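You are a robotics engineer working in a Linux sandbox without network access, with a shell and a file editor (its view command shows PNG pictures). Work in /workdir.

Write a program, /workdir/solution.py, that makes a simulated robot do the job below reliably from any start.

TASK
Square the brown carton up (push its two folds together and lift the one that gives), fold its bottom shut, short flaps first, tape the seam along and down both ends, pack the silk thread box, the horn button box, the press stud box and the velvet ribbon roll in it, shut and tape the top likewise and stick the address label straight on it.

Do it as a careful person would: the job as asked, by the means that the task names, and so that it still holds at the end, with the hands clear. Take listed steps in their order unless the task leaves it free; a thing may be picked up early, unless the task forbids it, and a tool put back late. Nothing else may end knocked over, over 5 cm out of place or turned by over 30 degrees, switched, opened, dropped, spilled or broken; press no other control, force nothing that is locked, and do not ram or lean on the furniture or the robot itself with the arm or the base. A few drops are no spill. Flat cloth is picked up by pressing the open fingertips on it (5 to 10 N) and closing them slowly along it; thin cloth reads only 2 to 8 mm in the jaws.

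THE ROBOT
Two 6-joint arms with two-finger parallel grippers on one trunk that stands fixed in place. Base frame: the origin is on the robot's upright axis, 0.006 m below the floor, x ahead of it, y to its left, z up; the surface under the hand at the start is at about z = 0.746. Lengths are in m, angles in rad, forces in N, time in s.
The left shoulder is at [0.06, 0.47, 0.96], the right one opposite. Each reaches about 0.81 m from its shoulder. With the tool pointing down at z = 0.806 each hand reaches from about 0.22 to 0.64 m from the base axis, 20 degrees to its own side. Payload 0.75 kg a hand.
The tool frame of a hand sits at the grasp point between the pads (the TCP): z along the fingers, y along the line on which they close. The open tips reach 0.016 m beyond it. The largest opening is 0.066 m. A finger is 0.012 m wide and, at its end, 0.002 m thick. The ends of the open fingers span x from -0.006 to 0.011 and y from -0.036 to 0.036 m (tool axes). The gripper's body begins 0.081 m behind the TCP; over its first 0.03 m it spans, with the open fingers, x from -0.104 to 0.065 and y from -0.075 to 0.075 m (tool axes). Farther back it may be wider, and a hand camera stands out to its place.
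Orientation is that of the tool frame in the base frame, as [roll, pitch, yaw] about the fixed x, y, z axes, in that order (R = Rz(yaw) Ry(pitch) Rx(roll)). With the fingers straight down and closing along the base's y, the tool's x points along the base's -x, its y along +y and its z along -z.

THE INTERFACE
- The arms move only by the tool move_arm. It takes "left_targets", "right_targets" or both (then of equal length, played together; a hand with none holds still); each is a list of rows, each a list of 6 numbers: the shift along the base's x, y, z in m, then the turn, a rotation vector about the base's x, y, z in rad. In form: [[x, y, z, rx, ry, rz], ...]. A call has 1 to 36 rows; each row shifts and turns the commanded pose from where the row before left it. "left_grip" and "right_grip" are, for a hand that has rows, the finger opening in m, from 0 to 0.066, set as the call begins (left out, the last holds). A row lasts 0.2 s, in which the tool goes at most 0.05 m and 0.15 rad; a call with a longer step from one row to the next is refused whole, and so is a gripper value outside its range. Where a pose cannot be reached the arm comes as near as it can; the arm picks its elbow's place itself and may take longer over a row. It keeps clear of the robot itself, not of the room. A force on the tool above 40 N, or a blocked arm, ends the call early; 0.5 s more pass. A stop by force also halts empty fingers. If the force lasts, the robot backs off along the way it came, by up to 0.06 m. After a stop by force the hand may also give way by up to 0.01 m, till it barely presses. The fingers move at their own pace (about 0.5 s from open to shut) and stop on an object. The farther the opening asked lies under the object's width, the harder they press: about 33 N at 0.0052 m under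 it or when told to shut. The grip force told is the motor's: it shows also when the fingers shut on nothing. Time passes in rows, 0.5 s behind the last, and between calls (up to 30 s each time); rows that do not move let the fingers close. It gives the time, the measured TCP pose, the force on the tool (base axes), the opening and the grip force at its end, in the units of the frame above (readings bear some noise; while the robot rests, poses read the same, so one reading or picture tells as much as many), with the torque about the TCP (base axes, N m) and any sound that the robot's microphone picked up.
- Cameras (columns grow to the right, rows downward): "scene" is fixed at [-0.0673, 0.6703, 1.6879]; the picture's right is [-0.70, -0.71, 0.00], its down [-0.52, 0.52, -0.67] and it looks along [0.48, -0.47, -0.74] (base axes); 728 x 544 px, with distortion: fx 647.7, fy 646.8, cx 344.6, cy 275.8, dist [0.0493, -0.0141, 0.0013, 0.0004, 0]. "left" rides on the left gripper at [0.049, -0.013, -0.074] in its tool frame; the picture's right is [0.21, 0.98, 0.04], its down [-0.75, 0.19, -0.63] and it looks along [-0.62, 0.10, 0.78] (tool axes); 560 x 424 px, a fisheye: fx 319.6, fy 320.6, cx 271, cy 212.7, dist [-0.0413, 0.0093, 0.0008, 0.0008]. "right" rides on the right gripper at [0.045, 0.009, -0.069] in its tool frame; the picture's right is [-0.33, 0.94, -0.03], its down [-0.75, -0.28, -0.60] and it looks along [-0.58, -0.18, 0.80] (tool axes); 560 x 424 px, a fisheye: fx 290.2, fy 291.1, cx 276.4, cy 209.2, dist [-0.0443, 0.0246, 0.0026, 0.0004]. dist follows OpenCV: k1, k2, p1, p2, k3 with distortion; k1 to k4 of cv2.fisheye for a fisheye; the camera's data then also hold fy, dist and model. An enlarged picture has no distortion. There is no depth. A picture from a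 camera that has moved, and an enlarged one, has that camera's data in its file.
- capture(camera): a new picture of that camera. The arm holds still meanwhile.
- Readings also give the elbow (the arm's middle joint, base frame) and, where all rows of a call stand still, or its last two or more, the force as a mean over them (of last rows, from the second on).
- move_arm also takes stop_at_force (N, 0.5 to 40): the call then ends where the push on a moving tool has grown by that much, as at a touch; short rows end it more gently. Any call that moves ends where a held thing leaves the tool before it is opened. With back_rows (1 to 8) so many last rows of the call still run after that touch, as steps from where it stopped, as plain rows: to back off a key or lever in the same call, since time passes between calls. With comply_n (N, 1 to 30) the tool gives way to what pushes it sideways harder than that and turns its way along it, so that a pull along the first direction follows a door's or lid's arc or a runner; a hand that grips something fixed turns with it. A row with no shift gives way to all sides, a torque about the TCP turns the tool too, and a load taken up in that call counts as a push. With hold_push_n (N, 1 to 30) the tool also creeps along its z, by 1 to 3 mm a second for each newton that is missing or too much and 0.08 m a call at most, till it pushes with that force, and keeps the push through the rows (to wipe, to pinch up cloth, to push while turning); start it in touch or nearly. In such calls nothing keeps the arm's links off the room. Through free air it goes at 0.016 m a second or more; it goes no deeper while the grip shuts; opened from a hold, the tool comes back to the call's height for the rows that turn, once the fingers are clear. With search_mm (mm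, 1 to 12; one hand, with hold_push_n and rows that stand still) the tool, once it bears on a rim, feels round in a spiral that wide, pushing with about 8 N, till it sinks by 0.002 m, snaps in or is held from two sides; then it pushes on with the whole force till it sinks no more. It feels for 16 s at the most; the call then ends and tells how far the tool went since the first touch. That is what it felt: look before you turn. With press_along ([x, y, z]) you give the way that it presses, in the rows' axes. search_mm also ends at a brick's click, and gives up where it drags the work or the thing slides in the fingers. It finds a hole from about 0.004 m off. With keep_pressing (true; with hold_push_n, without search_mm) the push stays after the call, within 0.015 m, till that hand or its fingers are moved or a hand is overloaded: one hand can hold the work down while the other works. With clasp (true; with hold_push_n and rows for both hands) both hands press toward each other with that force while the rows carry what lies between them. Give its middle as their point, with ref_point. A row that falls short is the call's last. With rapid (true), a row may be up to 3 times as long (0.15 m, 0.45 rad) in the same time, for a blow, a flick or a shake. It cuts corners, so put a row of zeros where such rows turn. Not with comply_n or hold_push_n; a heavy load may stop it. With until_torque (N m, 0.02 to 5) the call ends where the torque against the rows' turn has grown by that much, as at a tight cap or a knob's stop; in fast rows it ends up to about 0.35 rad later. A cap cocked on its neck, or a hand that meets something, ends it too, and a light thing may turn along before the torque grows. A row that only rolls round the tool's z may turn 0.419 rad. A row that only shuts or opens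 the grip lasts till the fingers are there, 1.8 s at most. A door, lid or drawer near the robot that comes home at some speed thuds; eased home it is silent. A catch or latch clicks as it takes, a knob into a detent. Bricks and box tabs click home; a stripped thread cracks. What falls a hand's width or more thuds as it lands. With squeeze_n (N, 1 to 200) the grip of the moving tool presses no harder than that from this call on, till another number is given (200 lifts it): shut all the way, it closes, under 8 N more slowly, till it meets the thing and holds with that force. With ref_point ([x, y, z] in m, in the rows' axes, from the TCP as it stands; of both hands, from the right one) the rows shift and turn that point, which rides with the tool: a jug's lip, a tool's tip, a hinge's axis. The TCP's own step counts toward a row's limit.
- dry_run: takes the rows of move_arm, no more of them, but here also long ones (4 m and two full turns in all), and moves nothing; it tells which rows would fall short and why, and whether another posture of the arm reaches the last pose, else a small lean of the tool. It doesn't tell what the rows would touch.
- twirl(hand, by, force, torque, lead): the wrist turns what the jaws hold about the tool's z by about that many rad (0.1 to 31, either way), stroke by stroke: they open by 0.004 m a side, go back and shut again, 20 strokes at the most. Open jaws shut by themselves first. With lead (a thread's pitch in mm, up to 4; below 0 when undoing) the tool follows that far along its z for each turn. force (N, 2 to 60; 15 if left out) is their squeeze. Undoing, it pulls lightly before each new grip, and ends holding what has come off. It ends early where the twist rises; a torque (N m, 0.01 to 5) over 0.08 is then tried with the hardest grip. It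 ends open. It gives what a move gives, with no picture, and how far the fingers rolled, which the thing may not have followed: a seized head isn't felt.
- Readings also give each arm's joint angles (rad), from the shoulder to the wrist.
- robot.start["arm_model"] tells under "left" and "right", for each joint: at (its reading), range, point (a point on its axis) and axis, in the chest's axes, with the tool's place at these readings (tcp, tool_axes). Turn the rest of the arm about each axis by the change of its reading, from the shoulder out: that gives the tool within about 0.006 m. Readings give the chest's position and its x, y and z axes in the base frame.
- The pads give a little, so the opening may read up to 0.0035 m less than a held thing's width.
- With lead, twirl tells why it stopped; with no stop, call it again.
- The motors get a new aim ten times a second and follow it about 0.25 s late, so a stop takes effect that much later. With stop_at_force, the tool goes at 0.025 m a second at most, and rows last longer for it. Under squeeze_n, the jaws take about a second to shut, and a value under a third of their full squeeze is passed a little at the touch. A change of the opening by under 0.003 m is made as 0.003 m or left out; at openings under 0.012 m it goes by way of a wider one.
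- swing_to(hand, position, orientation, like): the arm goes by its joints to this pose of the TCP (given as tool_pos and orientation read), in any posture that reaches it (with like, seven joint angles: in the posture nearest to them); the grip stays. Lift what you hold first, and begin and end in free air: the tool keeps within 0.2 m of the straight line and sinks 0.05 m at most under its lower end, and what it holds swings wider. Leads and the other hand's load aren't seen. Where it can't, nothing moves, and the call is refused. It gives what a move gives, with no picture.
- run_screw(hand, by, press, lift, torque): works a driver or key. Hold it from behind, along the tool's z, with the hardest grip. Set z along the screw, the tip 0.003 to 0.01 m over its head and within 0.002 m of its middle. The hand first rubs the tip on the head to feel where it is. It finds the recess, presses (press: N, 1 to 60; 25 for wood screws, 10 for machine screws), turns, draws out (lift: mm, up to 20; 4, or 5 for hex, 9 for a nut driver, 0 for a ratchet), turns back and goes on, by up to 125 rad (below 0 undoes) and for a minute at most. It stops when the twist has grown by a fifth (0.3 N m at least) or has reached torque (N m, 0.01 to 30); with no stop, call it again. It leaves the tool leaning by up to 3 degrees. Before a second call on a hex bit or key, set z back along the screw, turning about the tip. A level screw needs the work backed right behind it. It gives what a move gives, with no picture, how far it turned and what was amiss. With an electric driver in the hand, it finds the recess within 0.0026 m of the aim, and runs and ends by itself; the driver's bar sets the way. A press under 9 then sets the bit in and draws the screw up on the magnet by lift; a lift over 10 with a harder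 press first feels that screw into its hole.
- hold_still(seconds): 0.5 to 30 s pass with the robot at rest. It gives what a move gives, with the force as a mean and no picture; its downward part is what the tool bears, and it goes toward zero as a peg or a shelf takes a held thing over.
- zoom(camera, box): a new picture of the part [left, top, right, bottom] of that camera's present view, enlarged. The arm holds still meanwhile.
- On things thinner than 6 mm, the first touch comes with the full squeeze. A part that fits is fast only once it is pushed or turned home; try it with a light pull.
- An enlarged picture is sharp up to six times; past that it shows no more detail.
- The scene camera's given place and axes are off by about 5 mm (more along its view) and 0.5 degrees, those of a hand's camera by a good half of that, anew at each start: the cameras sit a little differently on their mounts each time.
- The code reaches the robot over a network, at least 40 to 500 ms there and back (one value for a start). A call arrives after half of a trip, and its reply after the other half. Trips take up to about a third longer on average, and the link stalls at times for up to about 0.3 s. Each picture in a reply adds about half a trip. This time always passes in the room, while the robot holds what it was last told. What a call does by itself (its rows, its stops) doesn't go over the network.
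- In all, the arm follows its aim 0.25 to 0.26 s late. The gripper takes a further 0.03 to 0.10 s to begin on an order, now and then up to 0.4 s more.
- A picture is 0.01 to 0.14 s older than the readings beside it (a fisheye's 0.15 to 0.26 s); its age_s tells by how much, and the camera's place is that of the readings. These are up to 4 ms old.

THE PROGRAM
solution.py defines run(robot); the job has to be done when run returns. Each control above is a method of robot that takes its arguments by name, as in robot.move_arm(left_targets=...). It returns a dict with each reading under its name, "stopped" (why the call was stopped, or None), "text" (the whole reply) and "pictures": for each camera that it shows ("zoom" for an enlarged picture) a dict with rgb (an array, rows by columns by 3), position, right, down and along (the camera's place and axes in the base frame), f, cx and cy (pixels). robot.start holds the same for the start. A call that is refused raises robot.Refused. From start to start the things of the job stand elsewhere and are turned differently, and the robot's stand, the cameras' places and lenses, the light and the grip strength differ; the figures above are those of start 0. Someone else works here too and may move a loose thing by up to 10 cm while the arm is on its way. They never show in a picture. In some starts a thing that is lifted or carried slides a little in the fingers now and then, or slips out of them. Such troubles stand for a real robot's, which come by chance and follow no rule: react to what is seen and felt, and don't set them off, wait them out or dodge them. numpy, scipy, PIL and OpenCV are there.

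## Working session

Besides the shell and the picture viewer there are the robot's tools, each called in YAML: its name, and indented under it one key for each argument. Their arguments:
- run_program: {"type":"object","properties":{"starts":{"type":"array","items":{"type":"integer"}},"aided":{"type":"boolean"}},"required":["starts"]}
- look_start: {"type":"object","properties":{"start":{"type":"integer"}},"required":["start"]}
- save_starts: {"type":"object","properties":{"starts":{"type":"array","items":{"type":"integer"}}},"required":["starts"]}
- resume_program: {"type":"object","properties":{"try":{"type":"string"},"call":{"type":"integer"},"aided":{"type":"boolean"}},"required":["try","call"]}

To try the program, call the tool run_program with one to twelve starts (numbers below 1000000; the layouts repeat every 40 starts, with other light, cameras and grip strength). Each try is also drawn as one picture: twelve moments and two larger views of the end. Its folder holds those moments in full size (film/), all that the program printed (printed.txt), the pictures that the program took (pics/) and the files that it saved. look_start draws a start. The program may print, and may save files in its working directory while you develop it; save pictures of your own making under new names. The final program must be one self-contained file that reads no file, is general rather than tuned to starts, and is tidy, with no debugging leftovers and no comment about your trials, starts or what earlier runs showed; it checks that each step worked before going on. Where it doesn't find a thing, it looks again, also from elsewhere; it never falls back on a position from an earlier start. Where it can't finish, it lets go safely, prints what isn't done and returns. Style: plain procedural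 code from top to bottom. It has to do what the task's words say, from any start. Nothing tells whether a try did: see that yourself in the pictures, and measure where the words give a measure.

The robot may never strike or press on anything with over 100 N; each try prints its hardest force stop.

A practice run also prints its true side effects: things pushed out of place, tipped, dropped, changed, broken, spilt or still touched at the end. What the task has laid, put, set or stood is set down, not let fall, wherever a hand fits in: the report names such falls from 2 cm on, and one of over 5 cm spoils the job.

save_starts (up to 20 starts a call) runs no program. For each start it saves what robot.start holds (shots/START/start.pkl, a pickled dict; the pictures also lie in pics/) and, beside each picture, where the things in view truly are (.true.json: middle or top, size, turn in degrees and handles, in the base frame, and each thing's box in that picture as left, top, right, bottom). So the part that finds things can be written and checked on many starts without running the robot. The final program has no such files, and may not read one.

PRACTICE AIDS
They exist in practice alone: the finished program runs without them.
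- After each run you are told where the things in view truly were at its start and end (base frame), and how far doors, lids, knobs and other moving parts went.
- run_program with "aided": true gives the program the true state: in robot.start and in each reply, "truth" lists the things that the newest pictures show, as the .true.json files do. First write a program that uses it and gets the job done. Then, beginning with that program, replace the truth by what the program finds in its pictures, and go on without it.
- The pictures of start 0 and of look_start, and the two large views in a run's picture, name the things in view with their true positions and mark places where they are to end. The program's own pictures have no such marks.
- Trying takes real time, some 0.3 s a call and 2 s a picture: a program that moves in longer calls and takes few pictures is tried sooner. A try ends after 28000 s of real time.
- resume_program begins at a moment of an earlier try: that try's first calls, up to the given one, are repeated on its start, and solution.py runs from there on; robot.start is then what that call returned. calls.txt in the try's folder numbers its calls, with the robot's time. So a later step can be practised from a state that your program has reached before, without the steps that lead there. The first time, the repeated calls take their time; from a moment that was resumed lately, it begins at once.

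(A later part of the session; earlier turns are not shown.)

```bash
cd /workdir && sed -n 1,420p src/5_job.py
```

```text
# ---------------------------------------------------------------- picking and putting

def rest(*sides):
    """Take hands out of the way."""
    for side in sides:
        sign = 1 if side == "left" else -1
        travel(side, np.array([0.3, sign * 0.42, 1.0]), tool(0, 0, 0))


def nip(side):
    """Shut the jaws on a flap."""
    if grip(side, 0.0, squeeze_n=200) < 0.0008:
        raise Trouble("a flap was missed")


def grasps(name):
    """Poses in which to take one of the goods, the upright ones first."""
    c, k, half = S["room"][name][0]
    turns = range(0, 360, 30) if "roll" in name else (0, 180)
    leans = sorted(product(range(-40, 41, 10), range(-24, 25, 8)), key=lambda v: abs(v[0]) + 2 * abs(v[1]))
    for (pitch, bank), turn in product(leans, turns):
        m = k @ spin(Z, turn) @ spin(X, bank) @ spin(Y, 180 + pitch)
        yield c + Z * (half[2] - 0.007) + m[:, 2] * (0.007 + half[1] * math.sin(abs(bank) * DEG) / 2), m


def in_jaws(name, at):
    """The block of one of the goods once the jaws have squared it to themselves."""
    c, k, half = S["room"][name][0]
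    across = at[1][:, 1]
    along = unit(np.cross(across, Z))
    return c, np.column_stack([along, across, np.cross(along, across)]), half


def from_above(p, m):
    return [(p - m[:, 2] * 0.03 + Z * 0.04, m), (p - m[:, 2] * 0.03, m), (p, m)]


def grasp_margin(side, name, at):
    return margin(side, from_above(*at), 0.066, touch=("board", name))


def lowered(side, spot, m):
    """The pose, with these tool axes, in which what the hand holds comes down on a spot."""
    c, k, half = S["held"][side][0]
    return spot + Z * (np.abs((m @ k)[2]) @ half) - m @ c, m


def pick(side, name):
    """Take one of the goods, looking at it again from just above."""
    for _ in range(4):
        at = choose(f"take the {name}", grasps(name), lambda at: grasp_margin(side, name, at), 0.008)
        travel(side, *from_above(*at)[0], 0.066)
        before = S["room"][name][0]
        find_good(name, side)
        c, k, half = S["room"][name][0]
        if np.linalg.norm(c - before[0]) > 0.015:
            continue
        at = min(grasps(name), key=lambda new: np.abs(new[1] - at[1]).sum())
        go(side, *from_above(*at)[1])
        settle(side)
        go(side, *at, step=0.008)
        if abs(grip(side, 0.0, squeeze_n=12) - 2 * half[1]) < 0.008:
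            hold(side, [in_jaws(name, at)], at)
            del S["room"][name]
            shift(side, Z * 0.05, step=0.012)
            return
        grip(side, 0.066)
        go(side, *from_above(*at)[0])
    raise Trouble(f"the {name} can't be gripped")


def let_go(side, name):
    """Open the jaws a little, and note where what they held now stands."""
    c, k, half = moved(S["held"][side], *pose(side))[0]
    foot = c - Z * (np.abs(k[2]) @ half)
    grip(side, min(0.066, width(side) + 0.012))
    hold(side)
    S["room"][name] = [(foot + Z * half[2], spin(Z, heading_of(k[:, 0])), half)]


def set_down(side, name, spots, suits):
    """Put what a hand holds on the first of these spots where it suits what comes next."""
    o, _ = S["board"]
    held = S["held"][side][0]
    leans = sorted(product(range(-20, 21, 10), repeat=2), key=np.linalg.norm)[:21]

    def options():
        for spot, turn in product(spots, range(0, 180, 30)):
            S["room"][name] = [(spot + Z * held[2][2], spin(Z, turn), held[2])]
            fits = apart(S["room"][name], blocks_but(name, "board")) > 0.02 and suits()
            del S["room"][name]
            for (pitch, bank), back in product(leans if fits else [], (0, 180)):
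                yield lowered(side, spot, spin(Z, turn + back) @ spin(X, bank) @ spin(Y, pitch) @ held[1].T)

    p, m = choose(f"set the {name} down", options(), lambda at: grasp_margin(side, name, at), 0.008)
    travel(side, p + Z * 0.05, m)
    go(side, p - Z * 0.002, step=0.01)
    let_go(side, name)
    move(**{side: from_above(p, m)[1::-1]}, step=0.015)


def board_spots(cost):
    """Places all over the board's top, the cheapest first."""
    o, b = S["board"]
    return sorted((o + b @ [x, y, 0] for x, y in product(np.arange(-0.145, 0.15, 0.02), np.arange(-0.385, 0.4, 0.02))), key=cost)


def move_aside(name, suits):
    """Put one of the goods where it is not in the way."""
    was = S["room"][name][0][0]
    side = max(SIDES, key=lambda s: max(min(grasp_margin(s, name, at), 0.008) for at in grasps(name)))
    pick(side, name)
    set_down(side, name, board_spots(lambda p: np.linalg.norm(p - was) + 0.8 * np.linalg.norm(p - SHOULDER[side])), suits)


# ---------------------------------------------------------------- squaring up

def fold_shifts(angle, front):
    """How far the left and the right fold have moved once the carton is opened to an angle
    and its lower long wall is raised to another."""
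    end, front = (angle - front) * DEG, front * DEG
    return (np.array([0, 0, 0.21 * math.sin(front)]),
            np.array([0, 0.36 - 0.21 * math.cos(front) - 0.15 * math.cos(end), 0.15 * math.sin(end) - 0.0055]))


def left_fold_way(option):
    """The left hand's poses: over its fold, beside it, on the board, pushing, lifted, and leaning away."""
    o, k = S["flat"]
    x, tilt, turn, roll = option
    return [(o + k @ [x, y, z], k @ tool(lean, -90 + turn, roll)) for y, z, lean in (
        (0.04, 0.09, tilt), (0.016, 0.02, tilt), (0.016, 0, tilt), (-0.008, 0, tilt), (-0.004, 0.2, tilt),
        (0.03, 0.05, 44))]


def left_fold_margin(option, skip=()):
    return margin("left", left_fold_way(option), touch=("board", "walls"), skip=skip)


def left_fold_options():
    return [(x, tilt, turn, roll) for xs in ((-0.025, 0, -0.04, 0.025), (-0.075, -0.1))
            for tilt, turn, x, roll in product((23, 30, 38), (0, 15, -15, 30), xs, (180, 0))]


def make_room():
    """Move goods that are in the way of the left hand at its fold, or of the standing carton."""
    def in_way(option):
        return [name for name in GOODS if left_fold_margin(option, set(GOODS) - {name}) < 0.006]

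    def off_work_place(name):
        return apart(S["room"][name], [tube_block(*S["place"])]) > 0.03

    possible = [option for option in left_fold_options() if left_fold_margin(option, GOODS) > 0.008]
    if not possible:
        raise Trouble("the carton's left fold is out of reach")
    option = min(possible, key=lambda option: len(in_way(option)))
    for name in GOODS:
        if name in in_way(option) or not off_work_place(name):
            move_aside(name, lambda: off_work_place(name) and left_fold_margin(option, set(S["room"]) - {name}) > 0.008
                       and apart(S["room"][name], arm_blocks("left", posture("left", *left_fold_way(option)[2]), 0)) > 0.015)


def square_up():
    """Push the two folds together, lift the right one and crease the walls beyond square."""
    o, k = S["flat"]
    y = k[:, 1]
    option = choose("reach the left fold", left_fold_options(), left_fold_margin, 0.01)
    (over_left, left_axes), _, (left, _), *_, away = left_fold_way(option)
    right = o + k @ [max(option[0], -0.04), -0.378, 0]

    def right_way(m):
        return [(right + Z * 0.09, m), (right, m)] + [(right + y * 0.016 + k @ fold_shifts(*a)[1], m) for a in ((60, 10), (137, 68))]

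    right_axes = choose("reach the right fold", (k @ tool(tilt, 90 + turn, roll) for tilt, turn, roll in
                                                 product((25, 20, 30), (0, -15, 15, -30), (180, 0))),
                        lambda m: margin("right", right_way(m), touch=("board", "walls")), 0.01)
    travel("left", over_left, left_axes, 0.0)
    travel("right", right + Z * 0.09, right_axes, 0.0)
    move([(left + Z * 0.02, left_axes)], [(right + Z * 0.02, right_axes)])
    move([(left - Z * 0.008, left_axes)], [(right - Z * 0.008, right_axes)], step=0.006)
    left[2], right[2] = pose("left")[0][2] - 0.003, pose("right")[0][2] + 0.002
    move([(left, left_axes)], [(right, right_axes)])
    line = unit((left - right) * [1, 1, 0])
    lean = rotvec(away[1] @ left_axes.T)

    def level(side, p, m, force):
        return np.r_[pushing(side, p, m, force)[0][:2], p[2]], m

    def push(*stages, step=0.006):
        """Go through stages of opening angle, angle of the lower wall, force and lean of the left hand."""
        fine = [stage for a, b in zip(stages, stages[1:]) for stage in np.linspace(a, b, 7)[1:]]
        move([level("left", left - y * 0.012 + k @ fold_shifts(a, front)[0], rot(lean * part) @ left_axes, -line * force)
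              for a, front, force, part in fine],
             [level("right", right + y * 0.012 + k @ fold_shifts(a, front)[1], right_axes, line * force)
              for a, front, force, _ in fine], step=step)

    push((2, 0, 0, 0), (2, 0, 16, 0), step=0.004)
    push((2, 0, 17, 0), (12, 0, 13, 0), (30, 0, 8, 0), (66, 14, 4, 0))
    push((66, 14, 4, 0), (100, 36, 4, 0), (137, 68, 4, 0), step=0.012)
    wait(10)
    push((137, 68, 4, 0), (118, 42, 3, 0.7), (104, 14, 2, 1), step=0.012)
    go("left", *away, step=0.005)
    shift("right", -y * 0.04, step=0.005)
    move([(away[0] + Z * 0.06 + y * 0.02, away[1])], [(aim("right")[0] + Z * 0.05 - y * 0.03, right_axes)])
    return o + k @ [0, -HALF[1], HALF[0] + CARD / 2], k @ spin(Y, -90)


def work_place():
    """Where the carton is to stand: on the board, clear of gun and feeder, and handy for both arms."""
    o, b = S["board"]
    for spot in board_spots(lambda p: np.linalg.norm((p[:2] - [0.39, -0.15]) * [1.2, 1])):
        c = spot + Z * (HINGE[0] + FLAP)
        k = spin(Z, np.interp(c[1], [-0.35, -0.05], [15, 50]))
        if (np.all((np.abs((c - o) @ b) + np.abs(b.T @ k) @ tube_block(c, k)[2])[:2] < [0.22, 0.43])
                and apart([tube_block(c, k)], S["room"]["gun"] + S["room"]["feeder"] + S["room"]["label"]) > 0.085):
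            return c, k
    raise Trouble("there is no place for the carton")


def stand_up(c, k):
    """Take the lying carton by its upper bottom flap and stand it on its top flaps at the work place.
    A short drag over the board at the end pulls it square."""
    S["room"]["walls"] = [tube_block(c, k)]
    goal, goal_axes = S["place"]
    turn, drag = rotvec(goal_axes @ k.T), goal_axes[:, 1] * 0.03

    def carried(at, part):
        m = rot(turn * part) @ k
        middle = c + (goal - drag - c) * part
        middle[2] = S["board"][0][2] + np.abs(m[2]) @ tube_block(c, k)[2] + 0.03
        in_line = frame(at[1][:, 2] * [1, 1, 0], at[1][:, 0])
        return middle + m @ k.T @ (at[0] - c), m @ k.T @ in_line

    def way(at):
        p, m = at
        return [(p - m[:, 2] * 0.045, m), at] + [carried(at, part) for part in np.linspace(0, 1, 10)]

    def pinches():
        for pitch, yaw, sign in product((9, 18), (0, 15, 30, -15), (1, -1)):
            z = k @ spin(X, yaw) @ spin(Y, pitch) @ -Z
            yield c + k @ [HALF[0] - 0.003, 0, HINGE[0] + FLAP - 0.02], frame(z, sign * np.cross(z, Z))

    at = choose("stand the carton up", pinches(), lambda at: margin("right", way(at), 0.04, skip=("walls",)))
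    poses = way(at)
    travel("right", *poses[0], 0.04)
    settle("right")
    go("right", *at, step=0.01)
    nip("right")
    move(right=poses[2:], step=0.012)
    settle("right")
    shift("right", -Z * 0.04, step=0.006)
    shift("right", drag, step=0.005)
    grip("right", 0.03)
    shift("right", Z * 0.045)
    note_carton(goal, goal_axes, [0] * 4)


# ---------------------------------------------------------------- flaps

def sweep(i, goal):
    return np.linspace(S["flaps"][i] - 22, goal, 9)


def push_way(i, option, goal, reach):
    """The poses in which a fingertip comes down beside a flap and pushes it in to an angle."""
    c, k = S["carton"]
    offset, m = option
    points = []
    for angle in sweep(i, goal):
        hinge, axes = flap_frame(c, k, i, angle)
        points.append(hinge + axes @ [0.005, 0, np.interp(abs(angle), [20, 80], [0.06, reach])] + offset)
    return [(p, m) for p in (np.r_[points[0][:2], c[2] + LID + FLAP + 0.025], *points)]


def push_margin(side, i, option, goal, reach, **options):
    flap = [[flap_block(*S["carton"], i, max(a, S["flaps"][i]))] for a in (-180, *sweep(i, goal))]
    return margin(side, push_way(i, option, goal, reach), near=flap, skip=FLAPS[i:i + 1], **options)


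def slanting(headings, offsets=(np.zeros(3),)):
    k = S["carton"][1]
    return [(offset, k @ tool(tilt, heading, roll)) for offset, tilt, heading, roll in
            product(offsets, (35, 45, 25, 55, 65, 75), headings, (0, 180, 90, -90))]


def upright():
    k = S["carton"][1]
    return [(k[:, 0] * across, k @ spin(Y, pitch) @ spin(X, bank) @ frame(-Z, sign * X)) for bank, pitch, across, sign in
            product((0, 10, -10, 20), (10, -10, 20, -20, 0), (-0.03, -0.015, -0.045, 0, 0.02, 0.035), (1, -1))]


def way_back(way):
    return way[-2:3:-2] + way[:1]


def push_flap(side, i, options, goal, reach, keep_off=()):
    """Push a flap in while the other hand holds the carton, and stay there. Gives the way back."""
    option = choose(f"push the {FLAPS[i]} in", options, lambda option: min(
        gap(push_way(i, option, goal, reach)[-1:], keep_off),
        push_margin(side, i, option, goal, reach, touch=() if i % 2 else CARTON, beside=resting(other(side)))))
    way = push_way(i, option, goal, reach)
    travel(side, *way[0], 0.0)
    move(**{side: way[1:]}, step=0.012)
    return way_back(way)


def fold_short_flaps():
    """Push both short flaps in at once, so that the carton stays where it is."""
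    index = {"left": 1, "right": 3}

    def way(side, option):
        return push_way(index[side], option, 105, 0.045)

    plan = choose_pair("fold the short flaps", {"left": slanting((-90, -110, -70, -130, -50)), "right": slanting((90, 70, 110, 50))},
                       way, lambda side, option: push_margin(side, index[side], option, 105, 0.045, touch=CARTON))
    ways = {side: way(side, plan[side]) for side in SIDES}
    for side in SIDES[::-1]:
        travel(side, *ways[side][0], 0.0)
    move(**{side: ways[side][1:2] for side in SIDES})
    move(**{side: ways[side][2:] for side in SIDES})
    wait(4)
    move(**{side: way_back(ways[side]) for side in SIDES})
    note_flaps({1: 55, 3: 55})


def pinch_way(i, option, goal):
    """The poses in which a hand comes to a flap's edge, takes it by its faces and turns it to an angle."""
    along, pitch, sign = option
    poses = []
    for angle in np.linspace(S["flaps"][i], goal, 9):
        hinge, axes = flap_frame(*S["carton"], i, angle)
        z = axes @ spin(X, -pitch) @ -Z
        poses.append((hinge + axes @ [0, along, FLAP - 0.024], frame(z, sign * np.cross(z, axes[:, 0]))))
    return [drawn_back(*poses[0]), *poses]


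def drawn_back(p, m):
    return p - m[:, 2] * 0.06, m


def pinch(ways):
    """Take flaps by their faces, at the start of these ways."""
    for side in sorted(ways, reverse=True):
        travel(side, *ways[side][0], 0.036)
    settle(*ways)
    move(**{side: way[1:2] for side, way in ways.items()}, step=0.012)
    for side in ways:
        nip(side)


def release(ways):
    """Let go of flaps at the end of these ways."""
    move(**{side: way[-1:] for side, way in ways.items()}, turn=0.07)
    for side in ways:
        grip(side, 0.02)
    move(**{side: [drawn_back(*way[-1])] for side, way in ways.items()}, step=0.015)


def brace():
    """Crease the left flap inward on its own. It then keeps the open tube from shearing flat under a push."""
    options = product((60, 56, 52, 48, 44), product((0, 0.02, -0.02, 0.035, -0.035), (0, 10, -10, 20, -20), (1, -1)))
    goal, option = choose("crease the left flap", options, lambda both: margin(
        "right", pinch_way(1, both[1], both[0]), 0.02, skip=FLAPS[1:2]), 0.004)
    way = pinch_way(1, option, goal)
    pinch({"right": way})
    move(right=way[2:], turn=0.07)
    wait(10)
    release({"right": pinch_way(1, option, 0.55 * goal)})
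    note_flaps({1: 0.5 * goal})


def fold_shut():
    """Fold the short flaps in, then the long ones over them. A long flap jams on short ones that stand up,
    so one of those is creased far in and the other held down till the first long flap lies over both."""
    fold_short_flaps()
    find_carton()
    option = choose("fold the far flap", product((0.083,), (70, 60, 80, 50), (1, -1)),
                    lambda option: margin("left", pinch_way(0, option, 50), 0.02, skip=FLAPS[:2]), 0.01)
    pinch({"left": pinch_way(0, option, 40)})
    back = push_flap("right", 3, upright(), 145, 0.038)
    wait(10)
    move(right=back)
    note_flaps({3: 81})
    back = push_flap("right", 1, upright(), 105, 0.055, [flap_block(*S["carton"], 0, a) for a in range(0, 41, 8)])
    move(left=pinch_way(0, option, 40)[2:], turn=0.07)
    note_flaps({0: 40, 1: 85, 3: 85})
    shift("right", -aim("right")[1][:, 2] * 0.05 + Z * 0.06, step=0.015)
    move(left=pinch_way(0, option, 55)[2:], turn=0.07)
    note_flaps({0: 55})
    opposite = [S["carton"][1][:, 1] * 0.07]
    right = push_flap("right", 2, slanting((45, 20, 70, 0, 90), opposite), 100, 0.045)
    note_flaps({2: 90})
    release({"left": pinch_way(0, option, 36)})
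    note_flaps({0: 30})
    left = push_flap("left", 0, slanting((-115, -135, -90, -70), opposite), 100, 0.05)
    wait(10)
    move(left, right)
    note_flaps({0: 52, 2: 52})
    rest("right", "left")
    find_carton()


# ---------------------------------------------------------------- taping

def hold_down(options, opening, beside, lift):
    """Pin the carton with the left hand, in the first of these poses that is clear of the blocks beside."""
    p, m = choose("hold the carton down", options, lambda at: margin(
        "left", [(at[0] + Z * lift, at[1]), (at[0] - Z * 0.005, at[1])], opening, touch=("walls",), skip=FLAPS, beside=beside))
    travel("left", p + Z * lift, m, opening)
    settle("left")
    go("left", p - Z * 0.006, step=0.008)
    pin("left", 10)


def gun_grasp():
    g, m = S["gun"]
    return g + m @ HANDLE, m @ tool(30, 0, 180)
```

```bash
cd /workdir && sed -n 421,900p src/5_job.py
```

```text
def take_gun():
    p, m = gun_grasp()
    travel("right", p + Z * 0.09, m, 0.05)
    find_gun()
    p, m = gun_grasp()
    go("right", p + Z * 0.05, m)
    settle("right")
    go("right", p, step=0.008)
    if not 0.017 < grip("right", 0.0, squeeze_n=200) < 0.027:
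        raise Trouble("the tape gun's handle was missed")
    g, axes = S["gun"]
    sagged = p, axes @ tool(33, 0, 180)
    hold("right", S["room"].pop("gun"), sagged)
    S["roller"] = sagged[1].T @ (g + axes @ ROLLER - p), sagged[1].T @ axes
    move(right=[(p + Z * 0.03, m)], step=0.006)
    shift("right", Z * 0.1)


def put_gun_back():
    p, m = gun_grasp()
    travel("right", p + Z * 0.1, m)
    go("right", p + Z * 0.03)
    settle("right")
    go("right", p, step=0.006)
    grip("right", 0.05)
    hold("right")
    S["room"]["gun"] = gun_blocks(*S["gun"])
    shift("right", Z * 0.09)


def roller_at(along, up, lean):
    """The hand's pose for the roller's middle at a place over the seam (mm), the handle trailing by lean."""
    c, k = S["carton"]
    offset, gun = S["roller"]
    m = k @ spin(X, lean) @ np.column_stack([-Z, -Y, -X]) @ gun.T
    return c + k @ [0, along / 1000, LID + up / 1000] - m @ offset, m


def roll_on(*stops, step=0.006):
    """Lead the roller through stops; tells what was heard."""
    move(right=[roller_at(*stop) for stop in stops], step=step, turn=0.06)
    return str(S["reply"].get("heard") or "")


def tape():
    """Lay one strip up the right end, along the seam and down the left end, while the left hand holds the carton."""
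    take_gun()
    c, k = S["carton"]
    top = c + Z * LID
    end = (HALF[1] + CARD / 2 + ROLLER_RADIUS) * 1000

    def gun_at(*stops):
        return [b for stop in stops for b in arm_blocks("right", posture("right", *roller_at(*stop)), 0.022)]

    travel("right", *roller_at(-end - 40, -30, 0))
    find_roller()
    hold_down([(top + k @ [0, y, 0], k @ tool(tilt, -90 + turn, roll)) for y, turn, tilt, roll in
                                       product((0.05, 0.065, 0.08), (0, 12, -12), (30, 40, 20, 50), (0, 180))],
               0.066, gun_at((-end, -30, 0), (-30, 12, 0)), 0.075)
    note_carton(c, k, [90] * 4)
    roll_on((-end - 12, -40, 0))
    settle("right")
    for depth in range(4, 33, 4):
        if "rip" in roll_on((depth - end, -40, 0)):
            break
    roll_on((depth + 3 - end, -40, 0), (depth + 3 - end, -12, 0))
    roll_on((-end - 4, -6, 0), (-end - 4, 26, 0), (-100, 26, 0), step=0.01)
    roll_on((-100, 1, 0), (-30, 1, 0))
    unpin("left")
    hold_down([(top + k @ [x, y, 0], k @ tool(tilt, turn, roll)) for y, x, tilt, turn, roll in
                                        product((0.02, 0.045, 0.07), (0.056, 0.064), (40, 50, 30, 60, 70), (-135, -120, -150, -105), (180, 0, 90, -90))],
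               0.0, gun_at((-30, 12, 0), (20, 12, -10), (60, 12, -20), (110, 12, -30), (end, -40, -55)), 0.03)
    roll_on((20, 1, -10), (60, 1, -20), (112, 2, -30))
    roll_on((end + 10, 26, -45), (end + 20, 15, -55), (end + 16, -14, -55), step=0.01)
    settle("right")
    for depth in range(4, 41, 4):
        if "rip" in roll_on((end - depth, -14, -55)):
            break
    roll_on((end - depth - 3, -14, -55), (end - depth - 3, -42, -55))
    for lean in (-35, -25, -18):
        if "snap" in roll_on((end - depth + 4, -42, lean)):
            break
    roll_on((end + 25, -42, lean), (end + 25, 50, lean), (0, 70, -10), (-end, 70, 0), step=0.02)
    unpin("left")
    put_gun_back()


# ---------------------------------------------------------------- turning over and packing

def turning_way(option):
    """The right hand's poses to pinch the lower near flap, to roll the carton over and to splay that flap,
    and the pose in which the carton meanwhile leans on its left edge."""
    yaw, tilt = option
    c, k = S["carton"]
    floor = S["board"][0][2]
    middle, _, half = closed_block(c, k)
    last = spin(Z, yaw) @ S["place"][1]
    leaning = last @ spin(X, tilt - 90)
    goal = np.r_[S["place"][0][:2], floor - 0.004] + last[:, 1] * 0.05 + leaning @ [0, -HALF[1], LID]
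    spot = np.array([-HALF[0], 0.022 - HALF[1], -0.096])
    p, m = c + k @ spot, k @ tool(tilt, 90, 0)
    pinching = [(p - k[:, 1] * 0.05 + Z * 0.03, m), (p - k[:, 1] * 0.045, m), (p, m)]
    rolling = []
    for part in np.linspace(0, 1, 13):
        turned = tool(min(90, tilt + 60 * part), heading_of(k[:, 1]) * (1 - part) + heading_of(last[:, 1]) * part, 180 * part)
        centre = c + (goal + leaning[:, 2] * (c - middle)[2] - c) * part
        centre[2] = floor + np.abs((turned @ m.T @ k)[2]) @ half + 0.04
        rolling.append((centre + turned @ m.T @ (p - middle), turned))
    hinge = np.array([HALF[0], 0, HINGE[0]])
    splaying = [(goal + leaning @ (hinge + spin(Y, a) @ (spot * [-1, 1, -1] - hinge)), spin(leaning[:, 1], a) @ turned)
                for a in np.linspace(0, 105, 8)]
    return pinching, rolling, splaying, (goal, leaning)


def turning_margin(option):
    pinching, rolling, splaying, _ = turning_way(option)
    bare = margin("right", [*pinching, *rolling, *splaying, drawn_back(*splaying[4])], 0.02, skip=CARTON)
    hold("right", [closed_block(*S["carton"])], pinching[-1])
    laden = margin("right", rolling, skip=CARTON)
    hold("right")
    return min(bare, laden)


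def lowering_way(option):
    """The left hand's poses to pinch the left flap of the leaning carton, and to let it down at the work place."""
    tilt, pitch, sign = option
    c, k = S["carton"]
    pinching = pinch_way(1, (0, pitch, sign), 0)[:2]
    goal = np.r_[S["place"][0][:2], S["board"][0][2] + LID], S["place"][1]
    (first, before), (last, after) = flap_frame(c, k, 1, 0), flap_frame(*goal, 1, -tilt)
    p, m = pinching[1]
    return [*pinching, (last + after @ before.T @ (p - first), after @ before.T @ m)], goal


def turn_over():
    """Pinch the right end of the lower near flap while the left hand holds the carton, and roll the carton over
    onto its left edge. That flap, now the far one, is creased outward there, so that a hand will fit inside."""
    c, k = S["carton"]
    option = choose("turn the carton over", product((-15, -30, 0, -45), (55, 50, 45)), turning_margin, 0.012)
    pinching, rolling, splaying, leaning = turning_way(option)
    travel("right", *pinching[0], 0.036)
    hold_down([(c + k @ [0.045, 0.03, LID], m) for _, m in slanting((-90, -110, -70, -130))], 0.0, resting("right"), 0.03)
    go("right", *pinching[1])
    settle("right")
    go("right", *pinching[2], step=0.008)
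    nip("right")
    unpin("left")
    rest("left")
    move(right=rolling + splaying[:1], step=0.015)
    note_carton(*leaning, [0] * 4)
    lowering, placed = lowering_way(choose(
        "take the carton over", product((15, 25, 35, 45), (0, 20, -20, 35), (1, -1)),
        lambda option: margin("left", lowering_way(option)[0], 0.036, skip=CARTON)))
    pinch({"left": lowering})
    move(right=splaying, turn=0.07)
    wait(10)
    release({"right": splaying[:5]})
    note_flaps({0: -55})
    rest("right")
    move(left=lowering[2:], step=0.006, turn=0.05)
    release({"left": lowering})
    note_carton(*placed, [-55, -10, 0, 8])


def fetch(name):
    """Get one of the goods into the right hand; the left one brings it over if it lies too far."""
    def handy():
        return max(grasp_margin("right", name, at) for at in list(grasps(name))[:10 * (6 if "roll" in name else 1)]) > 0.008

    if not handy():
        pick("left", name)
        spots = board_spots(lambda p: max(np.linalg.norm(p - SHOULDER["left"]) - 0.03, np.linalg.norm(p - SHOULDER["right"])))
        set_down("left", name, spots[:250], handy)
        rest("left")
    pick("right", name)


def pack(name, y, push=0, above=0.0):
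    """Set one of the goods down near the carton's middle, where the hand fits, and push it on toward an end."""
    fetch(name)
    c, k = S["carton"]

    def way(option):
        x, m = option
        p, m = lowered("right", c + k @ [x, y, 2 * CARD - LID + above], m)
        return [(p + k[:, 1] * (0.01 - y) * part + Z * up, m) for part, up in ((1, 0.19), (1, 0.1), (0.7, 0.05), (0, 0.02), (0, 0))]

    def score(option):
        return margin("right", way(option), width("right") + 0.012, touch=("board",))

    leans = sorted(product(range(-20, 21, 4), (0, 8, -8)), key=np.linalg.norm)
    options = [(x, k @ spin(Z, turn) @ spin(X, bank) @ spin(Y, pitch) @ S["held"]["right"][0][1].T)
               for (pitch, bank), turn, x in product(leans, (0, 180), (0.015, 0.02, 0.01))]
    poses = way(choose(f"pack the {name}", options, score, 0.01, -0.004))
    p, m = poses[-1]
    wide = width("right")
    travel("right", *poses[0])
    move(right=poses[1:3], step=0.02)
    settle("right")
    move(right=poses[3:], step=0.008)
    let_go("right", name)
    del S["room"][name]
    go("right", p + Z * 0.035, step=0.012)
    if push:
        behind = p - k[:, 1] * push * (wide / 2 + 0.013)
        grip("right", 0.0)
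        move(right=[(behind + Z * 0.035, m), (behind + Z * 0.002, m)], step=0.012)
        go("right", p + Z * 0.002, step=0.008)
        grip("right", 0.066 - 2 * max(0, abs(y) - 0.012))
    move(right=poses[2::-1], step=0.015)


# ---------------------------------------------------------------- the label

def stick_label():
    """Peel the label off its feeder with the left hand, lay it along the seam and press it on with the right."""
    edge, b = find_label()
    c, k = S["carton"]
    top = c + Z * LID

    def taking(option):
        tilt, turn, roll = option
        m = b @ spin(Y, tilt) @ tool(90, turn, roll)
        p = edge + b[:, 0] * 0.014
        return [(p - m[:, 2] * 0.04 + Z * 0.05, m), (p - m[:, 2] * 0.035, m), (p, m), (p + Z * 0.04 - b[:, 0] * 0.012, m), (p + Z * 0.11, m)]

    def laying(option):
        tilt, turn, roll = option
        m = k @ spin(Z, -90) @ spin(Y, tilt) @ tool(90, turn, roll)
        return [(top + k @ [0, y, z], m) for y, z in ((0.055, 0.11), (0.055, 0.06), (0.055, 0.016), (0.1, 0.022), (0.13, 0.07))]

    options = [((take, turn, roll), (lay, turn, roll)) for turn, take, lay, roll in product((0, -15, 15, -30), (20, 28, 36), (35, 42, 50, 28), (90, -90))]
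    take, lay = choose("stick the label on", options, lambda both: min(
        margin("left", taking(both[0]), 0.024, touch=("label", "feeder")),
        margin("left", laying(both[1]), 0.012, touch=CARTON)))
    poses = taking(take)
    travel("left", *poses[0], 0.024)
    go("left", *poses[1])
    settle("left")
    go("left", *poses[2], step=0.006)
    grip("left", 0.0, squeeze_n=200)
    move(left=poses[3:], step=0.005)
    del S["room"]["label"]
    p, m = aim("left")
    hold("left", [block(p, b @ spin(Y, take[0] + 15), (0, -38, -10), (105, 38, 10))])
    poses = laying(lay)
    travel("left", *poses[0])
    settle("left")
    move(left=poses[1:3], step=0.006)
    hold("left")

    def dab(y, m):
        return [(top + k @ [0, y, z], m) for z in (0.04, -0.01, 0.04)]

    m = choose("press the label on", (k @ tool(*v) for v in product((20, 30, 10), (90, 60, 120, 30), (0, 180, 90, -90))),
               lambda m: margin("right", dab(-0.01, m)[:2], touch=CARTON, beside=resting("left")))
    travel("right", *dab(-0.01, m)[0], 0.0)
    go("right", top + k @ [0, -0.01, 0], step=0.008)
    pin("right", 8)
    grip("left", 0.012)
    move(left=poses[3:], step=0.005)
    rest("left")
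    unpin("right")
    for y in (0.015, 0.04, 0.06, -0.035):
        move(right=dab(y, m), step=0.01)


def job(stage):
    S["held"] = {side: [] for side in SIDES}
    if stage("survey"):
        for side in SIDES:
            take_up(side)
        survey()
        S["place"] = work_place()
    if stage("room"):
        make_room()
    if stage("square"):
        find_flat()
        S["lying"] = square_up()
        S["room"]["walls"] = [tube_block(*S["lying"])]
        rest("left")
    if stage("stand"):
        stand_up(*find_lying(*S["lying"]))
    if stage("brace"):
        find_carton()
        brace()
    if stage("fold1"):
        find_carton()
        fold_shut()
    if stage("tape1"):
        tape()
    if stage("turn"):
        find_carton()
        turn_over()
        rest("left")
    for name, place in zip(GOODS, ((-0.008, -1), (0.022, 1), (0.004,), (0.006, 0, 0.026))):
        if stage(name.split()[0]):
            find_carton()
            pack(name, *place)
    if stage("fold2"):
        find_carton()
        fold_shut()
    if stage("tape2"):
        tape()
    if stage("label"):
        find_carton()
        stick_label()
        rest("right")
    stage("end")
```

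```bash
cd /workdir && cat dev/aid.py dev/h.py dev/dry.py dev/cam.py; for f in s.sh b.sh w.sh d.sh p.sh z.sh v.sh; do echo "== $f"; cat $f; done; cat r.py
```

```text
def tblock(n):
    t=S['T'][n]; return [(np.array(t['centre']),rot(Z*t['yaw']*D),np.array(t['size'])/2)]
def survey():
    o,B=S['board']=tboard(); S['gun']=gunframe()
    S['room']={'board':[block(o,B,(-200,-600,-100),(600,600,0))],'feeder':[block(o,B,(42,240,0),(165,360,76))],'label':[block(o,B,(22,262,72),(137,338,77))],
      'leaflet':[block(o+B@[0.2,0,-0.012],B@rot(Y*30*D),(0,-280,0),(100,340,300))],'gun':gun_blocks(*gunframe())}
    if not DRY and any(n not in S['T'] for n in GOODS+('brown carton left wall',)): rest(*SIDES); cap(); cap('left')
    for n in GOODS:
        if n not in S['T']: S['T'][n]=dict(centre=o+B@[0.09,0.41,0.014],yaw=0,size=[.07,.042,.028]); print('MISSING',n)
        S['room'][n]=tblock(n)
    find_flat()
def find_flat():
    if 'brown carton left wall' in S['T']: S['flat']=flat()
    else: o,B=S['board']; S['flat']=o+B@[0.005,0.18,0],B
    S['room']['walls']=[block(*S['flat'],(-126,-362,0),(126,0,12))]
def find_good(name,side):
    if not DRY:
        cap(side); old=S['room'][name][0]; S['room'][name]=tblock(name)
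        if 'roll' in name: c,k,h=S['room'][name][0]; S['room'][name]=[(c,old[1],h)]
        say(name,'off',((S['room'][name][0][0]-old[0])*1000).round(),'tilt',S['T'][name]['tilt'])
def find_lying(c,k):
    if DRY: return c,k
    cap(); c2,K=tcarton(); say('lying off',((c2-c)*1000).round()); return c2,spin(Z,heading_of(K[:,1])-90)@spin(Y,-90)
def find_carton():
    if DRY: return
    cap(); c0,k0=S['carton']; c,K=tcarton(); k=spin(Z,heading_of(K[:,1])-90); up=K[2,2]>0
    fl=[ang(n+(' bottom' if up else ' top')) if f"brown carton {n} {'bottom' if up else 'top'} flap" in S['T'] else 0 for n in (('back','left','front','right') if up else ('front','left','back','right'))]
    say('carton off',(k0.T@(c-c0)*1000).round(),round(heading_of(k[:,0])-heading_of(k0[:,0])),'up',K[2,2].round(3),np.round(fl)); note_carton(c,k,fl)
def find_gun():
    if DRY: return
    cap('right'); t=S['T']['red tape gun']; S['gun']=np.r_[t['centre'][:2],S['board'][0][2]],spin(Z,t['yaw'])
def find_roller(keep=True):
    if DRY: return
    if keep: cap('right')
    t=S['T']['red tape gun']; p,m=pose('right'); G0=m@S['roller'][1]
    h=np.array(t['handles'][0]) if 'handles' in t else None
    def res(v):
        G=rot(v)@G0; r=[np.arccos(G[2,2])-t['tilt']*D,np.cross(G[:,0],[np.cos(t['yaw']*D),np.sin(t['yaw']*D),0])[2],*(v*0.02)]
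        if h is not None: r+=list((h-t['centre']-G@[-0.094,-0.017,0])/0.095)
        else: r+=list(np.cross(G[:,1],G0[:,1])*0.2)
        return r
    s=least_squares(res,np.zeros(3)); G=rot(s.x)@G0; R=t['centre']+G@[0.141,-0.051,0]
    d=np.degrees(rotvec(G0.T@G)).round().astype(int); c,K=S['carton']
    say('gun slip',d,'roller',(K.T@(R-c-Z*LID)*1000).round().astype(int),'off',(K.T@(R-p-m@S['roller'][0])*1000).round().astype(int),'H' if h is not None else '')
    if keep: S['roller']=m.T@(R-p),m.T@G
def find_label():
    o,B=S['board']
    if DRY or 'address label' not in S['T']: return o+B@[0.023,0.3,0.075],B
    return np.array(S['T']['address label']['centre'])-B[:,0]*0.057,B
STAGES='survey room square stand brace fold1 tape1 turn silk horn press velvet fold2 tape2 label end'.split()
class Done(Exception): pass
def staged(first='survey',last='end'):
    def stage(n):
        if STAGES.index(n)<STAGES.index(first): return False
        S['robot'].dump(); print('STAGE',n,'at',S['robot'].n)
        if STAGES.index(n)>STAGES.index(last): raise Done
        return True
    try: job(stage)
    except Done: pass
_choose=choose
def choose(what,options,score,enough=0.015,least=0.002):
    t=time.time(); b=_choose(what,options,score,enough,least); s=score(b)
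    if s<enough or time.time()-t>3: print(f'   TIGHT {what}: {s*1000:.0f} ({time.time()-t:.0f}s)')
    return b
_margin=margin; CALLS=[]
def margin(side,poses,opening=0.0,near=None,**o):
    v=_margin(side,poses,opening,near,**o); CALLS.append((v,side,poses,opening,near,o)); del CALLS[:-1500]; return v
def explain(side,poses,opening,near,o):
    global LOW,HIGH
    out=[]; bad=0
    for j,at in enumerate(poses):
        lo,hi=LOW,HIGH; LOW,HIGH=lo-9,hi+9; q=posture(side,*at); LOW,HIGH=lo,hi
        if q is None: d=np.linalg.norm(at[0]-at[1]@(Z*HAND+TIP)-SHOULDER[side]); out.append(f'far{d*1000:.0f}'); bad=max(bad,d-0.59); continue
        s=np.minimum(q-LOW,HIGH-q); c={f'q{s.argmin()}={q[s.argmin()]:.2f}':slack(q)}; sk=set(S['room'])
        c['robot']=clearance(side,q,opening,skip=sk,beside=o.get('beside',()))
        if near: c['near']=clearance(side,q,opening,skip=sk,near=near[j])
        for n in S['room']:
            if n not in o.get('skip',()): c[n]=clearance(side,q,opening,skip=sk-{n},touch=o.get('touch',()))
        n=min(c,key=c.get); out.append(f'{n}:{c[n]*1000:.0f}' if c[n]<0.012 else f'({q[3]:.1f},{q[4]:.1f},{q[5]:.1f})' if j in(0,len(poses)-1) else '.'); bad=max(bad,0.012-c[n])
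    return bad,side[0]+' z'+str(poses[0][1][:,2].round(2))+' '+' '.join(out)
def why(n=3):
    for side in SIDES:
        for b,t in sorted(explain(*c[1:]) for c in CALLS if c[1]==side and c[0]<0.012)[:n]: print('   WHY',t)
_choose2=choose
def choose(what,options,score,enough=0.015,least=0.002):
    if not isinstance(options,type(x for x in ())) or 'flaps' not in what and 'turn the' not in what: CALLS.clear()
    try: b=_choose2(what,options,score,enough,least)
    except Trouble:
        if os.environ.get('W'): why()
        raise
    finally: CALLS.clear()
    if os.environ.get('W') and score(b)<enough: why(1)
    return b
_move=move
def slowly(n):
    """split the next moves into single poses, for n calls"""
    global move
    left=[n]
    def f(l=None,r=None,**k):
        l=k.pop('left',l); r=k.pop('right',r)
        if k.get('step')==0.045: return _move(l,r,**k)
        for i in range(len(l or r)):
            _move(l and [l[i]],r and [r[i]],**k); left[0]-=1
            if left[0]==0: peek(S['carton'][0]+Z*0.08,0.13); raise Done
        return True
    move=f
def view(side,target,heading,tilts=(60,50,70,40),ds=(0.1,0.14,0.07,0.2)):
    def at(o):
        m=tool(o[1],heading+o[0],o[3]); return target-m@[0.01,0,o[2]],m
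    travel(side,*at(choose('look',product((0,20,-20,40,-40),tilts,ds,(180,90,-90,0)),lambda o:margin(side,[at(o)],0.066,beside=resting(other(side))))),0.066); return cap(side)

import pickle, os, time, traceback, warnings
warnings.simplefilter('ignore')
np.set_printoptions(precision=4,suppress=True,linewidth=200)
D=DEG
DOWN=np.diag([-1.,1,-1])
VERB=[1]
class Wrap:
    def __init__(s,r,n): s.r=r; s.n=n; s.Refused=r.Refused; s.start=r.start; s.f=open('state.pkl','wb'); s.last=None; s.mid=False
    def dump(s):
        if s.last and VERB[0]:
            r=S['reply']; k,kw=s.last; o=''
            for h in SIDES:
                if h+'_targets' in kw or kw.get('hand')==h:
                    a,b=pose(h); p,m=aim(h)
                    o+=f"{h[0].upper()}{(a*1000).round().astype(int)} e{((a-p)*1000).round().astype(int)} {np.degrees(np.linalg.norm(rotvec(b@m.T))):.0f}d F{np.round(r[h+'_contact_force']).astype(int)} g{r[h+'_grip_width']*1000:.1f} "
            if o and not s.mid: print(s.n,' '.join(o.split()),r['stopped'] or '','REACH' if 'out of reach' in r['text'] else '',*[f'{k}: {v}' for k,v in r.items() if not k.startswith(('left_','right_','chest')) and 'allow' not in k and 'stop' not in k and k not in('stopped','text','time','arm_model','truth','pictures')],tline())
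        s.last=None
        d={k:v for k,v in S.items() if k not in('robot','shots')}; d['reply']={k:v for k,v in d['reply'].items() if k not in('pictures','truth')}
        pickle.dump((s.n,d),s.f); s.f.flush()
    def __getattr__(s,k):
        def f(**kw):
            s.dump(); assert not S['reply'].get('stopped') or S.get('stops_ok'); s.n+=1; r=getattr(s.r,k)(**kw); s.last=(k,kw); s.mid=len(kw.get('left_targets',kw.get('right_targets',[])))==36 and not r['stopped']; truth(r); return r
        return f
def truth(r):
    S.setdefault('T',{}).update({t['name']:t for t in r.get('truth',[])})
    for t in r.get('truth',[]):
        if t['name'].endswith('wall'): S['wall']=180-t['now'] if 'back' in t['name'] else t['now']
def tline():
    o=f"| W{wall():.1f} "; T=S['T']
    for n in sorted(T):
        t=T[n]
        if 'now' in t:
            if abs(t['now'])>2.5 and 'wall' not in n: o+=''.join(w[0] for w in n.split()[2:4]).upper()+f"={t['now']:.0f} "
        elif n in('brown carton','red tape gun')[:S.get('tn',1)]: o+=f"{n.split()[-1][0]}{[round(1000*v) for v in t.get('centre',t.get('top'))]} y{t.get('yaw'):.0f} t{t.get('tilt')} ".replace(', ',',')
    if o==S.get('tline'): return ''
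    S['tline']=o
    return o
def say(*a):
    S['robot'].dump(); print('  ',*a,tline())
def run(robot):
    n=0; S['reply']=robot.start
    for s in SIDES: S[s]={}; reset_aim(s)
    if RESUME:
        n=int(RESUME[1]); f=open(f'/workdir/runs/{RESUME[0]}/state.pkl','rb')
        while True:
            i,d=pickle.load(f)
            if i==n: break
        if 'r' in d:
            for s in SIDES: p,m=d.pop(s); reset_aim(s,(p+m@TIP,m))
            d.pop('r')
        S.update(d); S['reply']=robot.start
    else: S['cam']={k:v for k,v in robot.start['pictures']['scene'].items() if k!='rgb'}
    S['robot']=Wrap(robot,n); truth(robot.start)
    try: main(S['robot'])
    except Exception: S['robot'].dump(); print("\n".join(l for l in traceback.format_exc().split("\n") if l.startswith("  File") or not l.startswith(" "))[-500:])
    finally: S['robot'].dump(); print('END',S['robot'].n,round(S['reply']['time'])); print(' '*3000)
def peek(p,half=0.2):
    c=S['cam']; uv=project(c,p); h=half*c['f']/np.dot(np.array(p)-c['position'],c['along'])
    w=h*4/3; u=np.clip(uv[0],w,728-w); v=np.clip(uv[1],h,544-h)
    return S['robot'].zoom(camera='scene',box=[int(max(0,u-w)),int(max(0,v-h)),int(min(728,u+w)),int(min(544,v+h))])
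def cap(c='scene'): return S['robot'].capture(camera=c)
def variant(starts):
    b=np.array(S['T']['black project board']['centre'][:2])
    P={0:(.469,-.283),1:(.419,-.157),2:(.42,-.164),3:(.522,-.234),4:(.483,-.283),5:(.483,-.093),6:(.469,-.148),7:(.45,-.178),8:(.485,-.198),9:(.441,-.153),10:(.464,-.194),11:(.482,-.305),12:(.403,-.207),13:(.39,-.405),14:(.479,-.331),15:(.482,-.172),16:(.479,-.136),17:(.504,-.105),18:(.456,-.226),19:(.458,-.123)}
    return int(np.argmin([np.linalg.norm(b-P[s]) for s in starts]))
def wall(): return S['wall']
def ang(n): return S['T'][f'brown carton {n} flap']['now']
def tboard():
    b=S['T']['black project board']; return np.array(b['centre'])+Z*0.006,rot(Z*(b['yaw']+90)*D)
def tcarton():
    """middle of the walls; axes: x front->back wall, y right->left wall, z toward the bottom flaps"""
    c={k:np.array(S['T'][('brown carton '+k).strip()]['centre']) for k in('','back wall','left wall','right wall')}
    y=unit(c['left wall']-c['right wall']); x=c['back wall']-c['']; x=unit(x-y*(x@y))
    return sum(c.values())/4,np.column_stack([x,y,np.cross(x,y)])
def flat():
    t=S['T']['brown carton left wall']; i=S['T']['brown carton inside']; C=rot(Z*(i['yaw']+90)*D)
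    o=np.array(t['centre'])+C@[0,0.075,0]; o[2]=S['T']['black project board']['foot_top_z'][1]
    return o,C
def sync():
    for s in SIDES: take_up(s)
def cstate():
    c,K=tcarton(); say('carton',(c*1000).round(),'x',K[:,0].round(2),'z',K[:,2].round(2))
def qs(side,p,m): print(side,posture(side,p,m))
def gunframe():
    o,B=tboard(); return o+B@[0.007,-0.321,0],B@rot(Z*10*D)
def lean(tilt, heading=90):
    """The direction that is tilt degrees from straight down, toward a heading."""
    t, h = tilt * DEG, heading * DEG
    return np.array([np.sin(t) * np.cos(h), np.sin(t) * np.sin(h), -np.cos(t)])


def lab():
    t=S['T']['address label']; say('label',t['centre'],t['yaw'],t['tilt'],t['foot_top_z'])
import sys,os,io,contextlib,json,glob
os.chdir('/tmp'); G={}; exec(compile(open('/workdir/solution.py').read(),'/workdir/solution.py','exec'),G); globals().update(G)
class Fake:
    class Refused(Exception): pass
    def __init__(s,start):
        if RESUME:
            f=open(f'/workdir/runs/{RESUME[0]}/state.pkl','rb')
            while True:
                i,d=pickle.load(f)
                if i==int(RESUME[1]): break
            s.start=d.get('reply',d.get('r'))
        else:
            s.start=pickle.load(open(f'/workdir/shots/{start}/start.pkl','rb')); s.start['truth']=sum([(lambda t:t if isinstance(t,list) else t['things'])(json.load(open(f))) for f in glob.glob(f'/workdir/shots/{start}/pics/*.true.json')],[])
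        s.r=dict(s.start,stopped=None,text=''); s.cmd={}
    def put(s,h,p,m,near):
        s.cmd[h]=p,m; s.r[h+'_tool_pos']=p; s.r[h+'_orientation']=Rotation.from_matrix(m).as_euler('xyz')
        lo,hi=G['LOW'],G['HIGH']; G['LOW'],G['HIGH']=lo-1,hi+1; q=posture(h,p+m@TIP,m); G['LOW'],G['HIGH']=lo,hi
        if q is not None: s.r[h+'_joint angles']=np.insert(q*MIRROR[h],2,0)
    def move_arm(s,**k):
        s.r=dict(s.r)
        for h in SIDES:
            if h+'_targets' in k:
                p,m=s.cmd.get(h,(S[h]['sent'][0]-S[h]['sent'][1]@TIP,S[h]['sent'][1]))
                for r in k[h+'_targets']: p=p+r[:3]; m=rot(r[3:])@m
                s.put(h,p,m,S[h]['q']); n=len(k[h+'_targets'])
                if h+'_grip' in k:
                    w=0.003; tip=p+m@TIP
                    if 'gun' in S and np.linalg.norm(tip-gun_grasp()[0])<0.01: w=0.0216
                    for g in GOODS:
                        if g in S.get('room',{}) and distance(tip[None],S['room'][g])<0: w=2*S['room'][g][0][2][1]
                    s.r[h+'_grip_width']=max(w,k[h+'_grip'])
        s.r['time']+=0.2*n+0.8
        return s.r
    def swing_to(s,hand,position,orientation,like):
        s.r=dict(s.r); s.put(hand,np.array(position),Rotation.from_euler('xyz',orientation).as_matrix(),np.delete(like,2)*MIRROR[hand]); return s.r
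    def __getattr__(s,k): return lambda **kw:s.r
o=io.StringIO(); G['DRY']=True; G['lead']=lambda *a:np.zeros(6)
with contextlib.redirect_stdout(o): run(Fake(int(sys.argv[1]) if len(sys.argv)>1 else 7))
t=o.getvalue().strip().split('\n'); print('\n'.join(l[:200] for l in (t if os.environ.get('V') else [l for l in t[-12:] if 'File' not in l or ' in ' in l and not any(w in l for w in (' run',' main',' staged',' job',' choose'))] if any('Trouble' in l or 'Error' in l for l in t) else t[-1:]) if '^^' not in l))


def project(cam, pts):
    d = np.asarray(pts, float) - cam["position"]
    x, y, z = d @ cam["right"], d @ cam["down"], d @ cam["along"]
    k = cam.get("dist")
    if cam.get("model") == "fisheye":
        r = np.hypot(x, y) + 1e-12
        t = np.minimum(np.arctan2(r, z), 1.6)
        s = t * (1 + k[0] * t ** 2 + k[1] * t ** 4 + k[2] * t ** 6 + k[3] * t ** 8) / r
        x, y = x * s, y * s
    else:
        z = np.maximum(z, 1e-3)
        x, y = x / z, y / z
        if k is not None:
            r = np.minimum(x * x + y * y, 1.2)
            s = 1 + k[0] * r + k[1] * r ** 2 + k[4] * r ** 3
            x, y = (x * s + 2 * k[2] * x * y + k[3] * (r + 2 * x * x),
                    y * s + k[2] * (r + 2 * y * y) + 2 * k[3] * x * y)
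    return np.stack([cam["cx"] + cam["f"] * x, cam["cy"] + cam.get("fy", cam["f"]) * y], -1)
== s.sh
# sh s.sh RUN FIRST LAST  (resume at a stage)   |  ST=n sh s.sh - survey LAST
cd /workdir; echo "def main(robot):
    for n in ('long flaps','short flaps'): S.get('room',{}).pop(n,0)
    staged('$2','${3:-end}')" > dev/t.py
if [ "$1" = - ]; then sh b.sh; else r=$(basename $(ls -d runs/$1* | head -1)); n=$(grep "STAGE $2 at" runs/$r/printed.txt | awk '{print $4}'); echo "resume $r $n"; sh b.sh $r $n; fi
== b.sh
cd /workdir; (echo "RESUME='$1 $2'.split(); DRY=False"; cat src/*.py dev/cam.py dev/h.py dev/aid.py dev/t.py) > solution.py; python3 dev/dry.py $ST
== w.sh
cd /workdir; W=1 V=1 python3 dev/dry.py $1 | grep -E 'WHY|TIGHT|Trouble|Error|STAGE|File' | grep -vE ' in (run|main|staged|job|choose)' | sed -E 's/ +/ /g' | tail -${2:-12} | cut -c1-260
== d.sh
cd /workdir; for s in $*; do echo "$s: $(V=1 python3 dev/dry.py $s | grep -E 'TIGHT|Trouble|Error|STAGE|END|MISSING' | awk '/STAGE/{st=$2;next}{printf "[%s] %s; ",st,$0}' | sed -E 's/ +/ /g; s/TIGHT //g; s/ \(0s\)//g')"; done
== p.sh
cd /workdir; n=$(ls -d runs/* | tail -1 | cut -d_ -f1); for d in ${n}_*; do echo "== $d"; grep -v '^ *$' $d/printed.txt | grep -v ' File ' | awk '!/^[0-9]+ [LR]\[/ || /\||heard|stopped|REACH/ || ENVIRON["A"]' | grep -E "${1:-.}" | tail -${2:-200} | sed -E "s/ g0.0//g; s/ [BFLR]B=90//g; s/ [0-9]d//g; s/\[ +/[/g; s/ +/ /g; s/ \(the readings.*measured one//" | cut -c1-200; done
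== z.sh
cd /workdir; rm -f pics/m.png; n=$(ls -d runs/* | tail -1 | cut -d_ -f1); python3 mont.py ${3:-$1} ${2:-480} $(for d in ${n}_*; do ls $d/pics/*${4:-zoom}.png | tail -$1; done)
== v.sh
cd /workdir; rm -f pics/m.png; n=$(ls -d runs/* | tail -1 | cut -d_ -f1); python3 mont.py ${1:-3} ${2:-600} $(ls ${n}_*${3}/pics/*.png | grep -v /000_ | grep -E "${4:-.}")
import sys
def rep(f,*pairs):
    s=open('/workdir/'+f).read()
    for a,b in zip(pairs[::2],pairs[1::2]):
        if s.count(a)!=1: print('!!',s.count(a),'matches:',a[:70]); continue
        s=s.replace(a,b)
    open('/workdir/'+f,'w').write(s)
def fun(f,new):
    """replace top-level functions by name (or append)"""
    import re
    s=open('/workdir/'+f).read()
    for part in re.split(r'\n\n\n(?=def )',new.strip('\n')):
        name=re.match(r'def (\w+)',part).group(1); m=re.search(r'^def '+name+r'\(.*?(?=\n\n\n|\n?\Z)',s,re.S|re.M)
        s=s[:m.start()]+part+s[m.end():] if m else s.rstrip('\n')+'\n\n\n'+part+'\n'
    open('/workdir/'+f,'w').write(s)
J='src/5_job.py'
```

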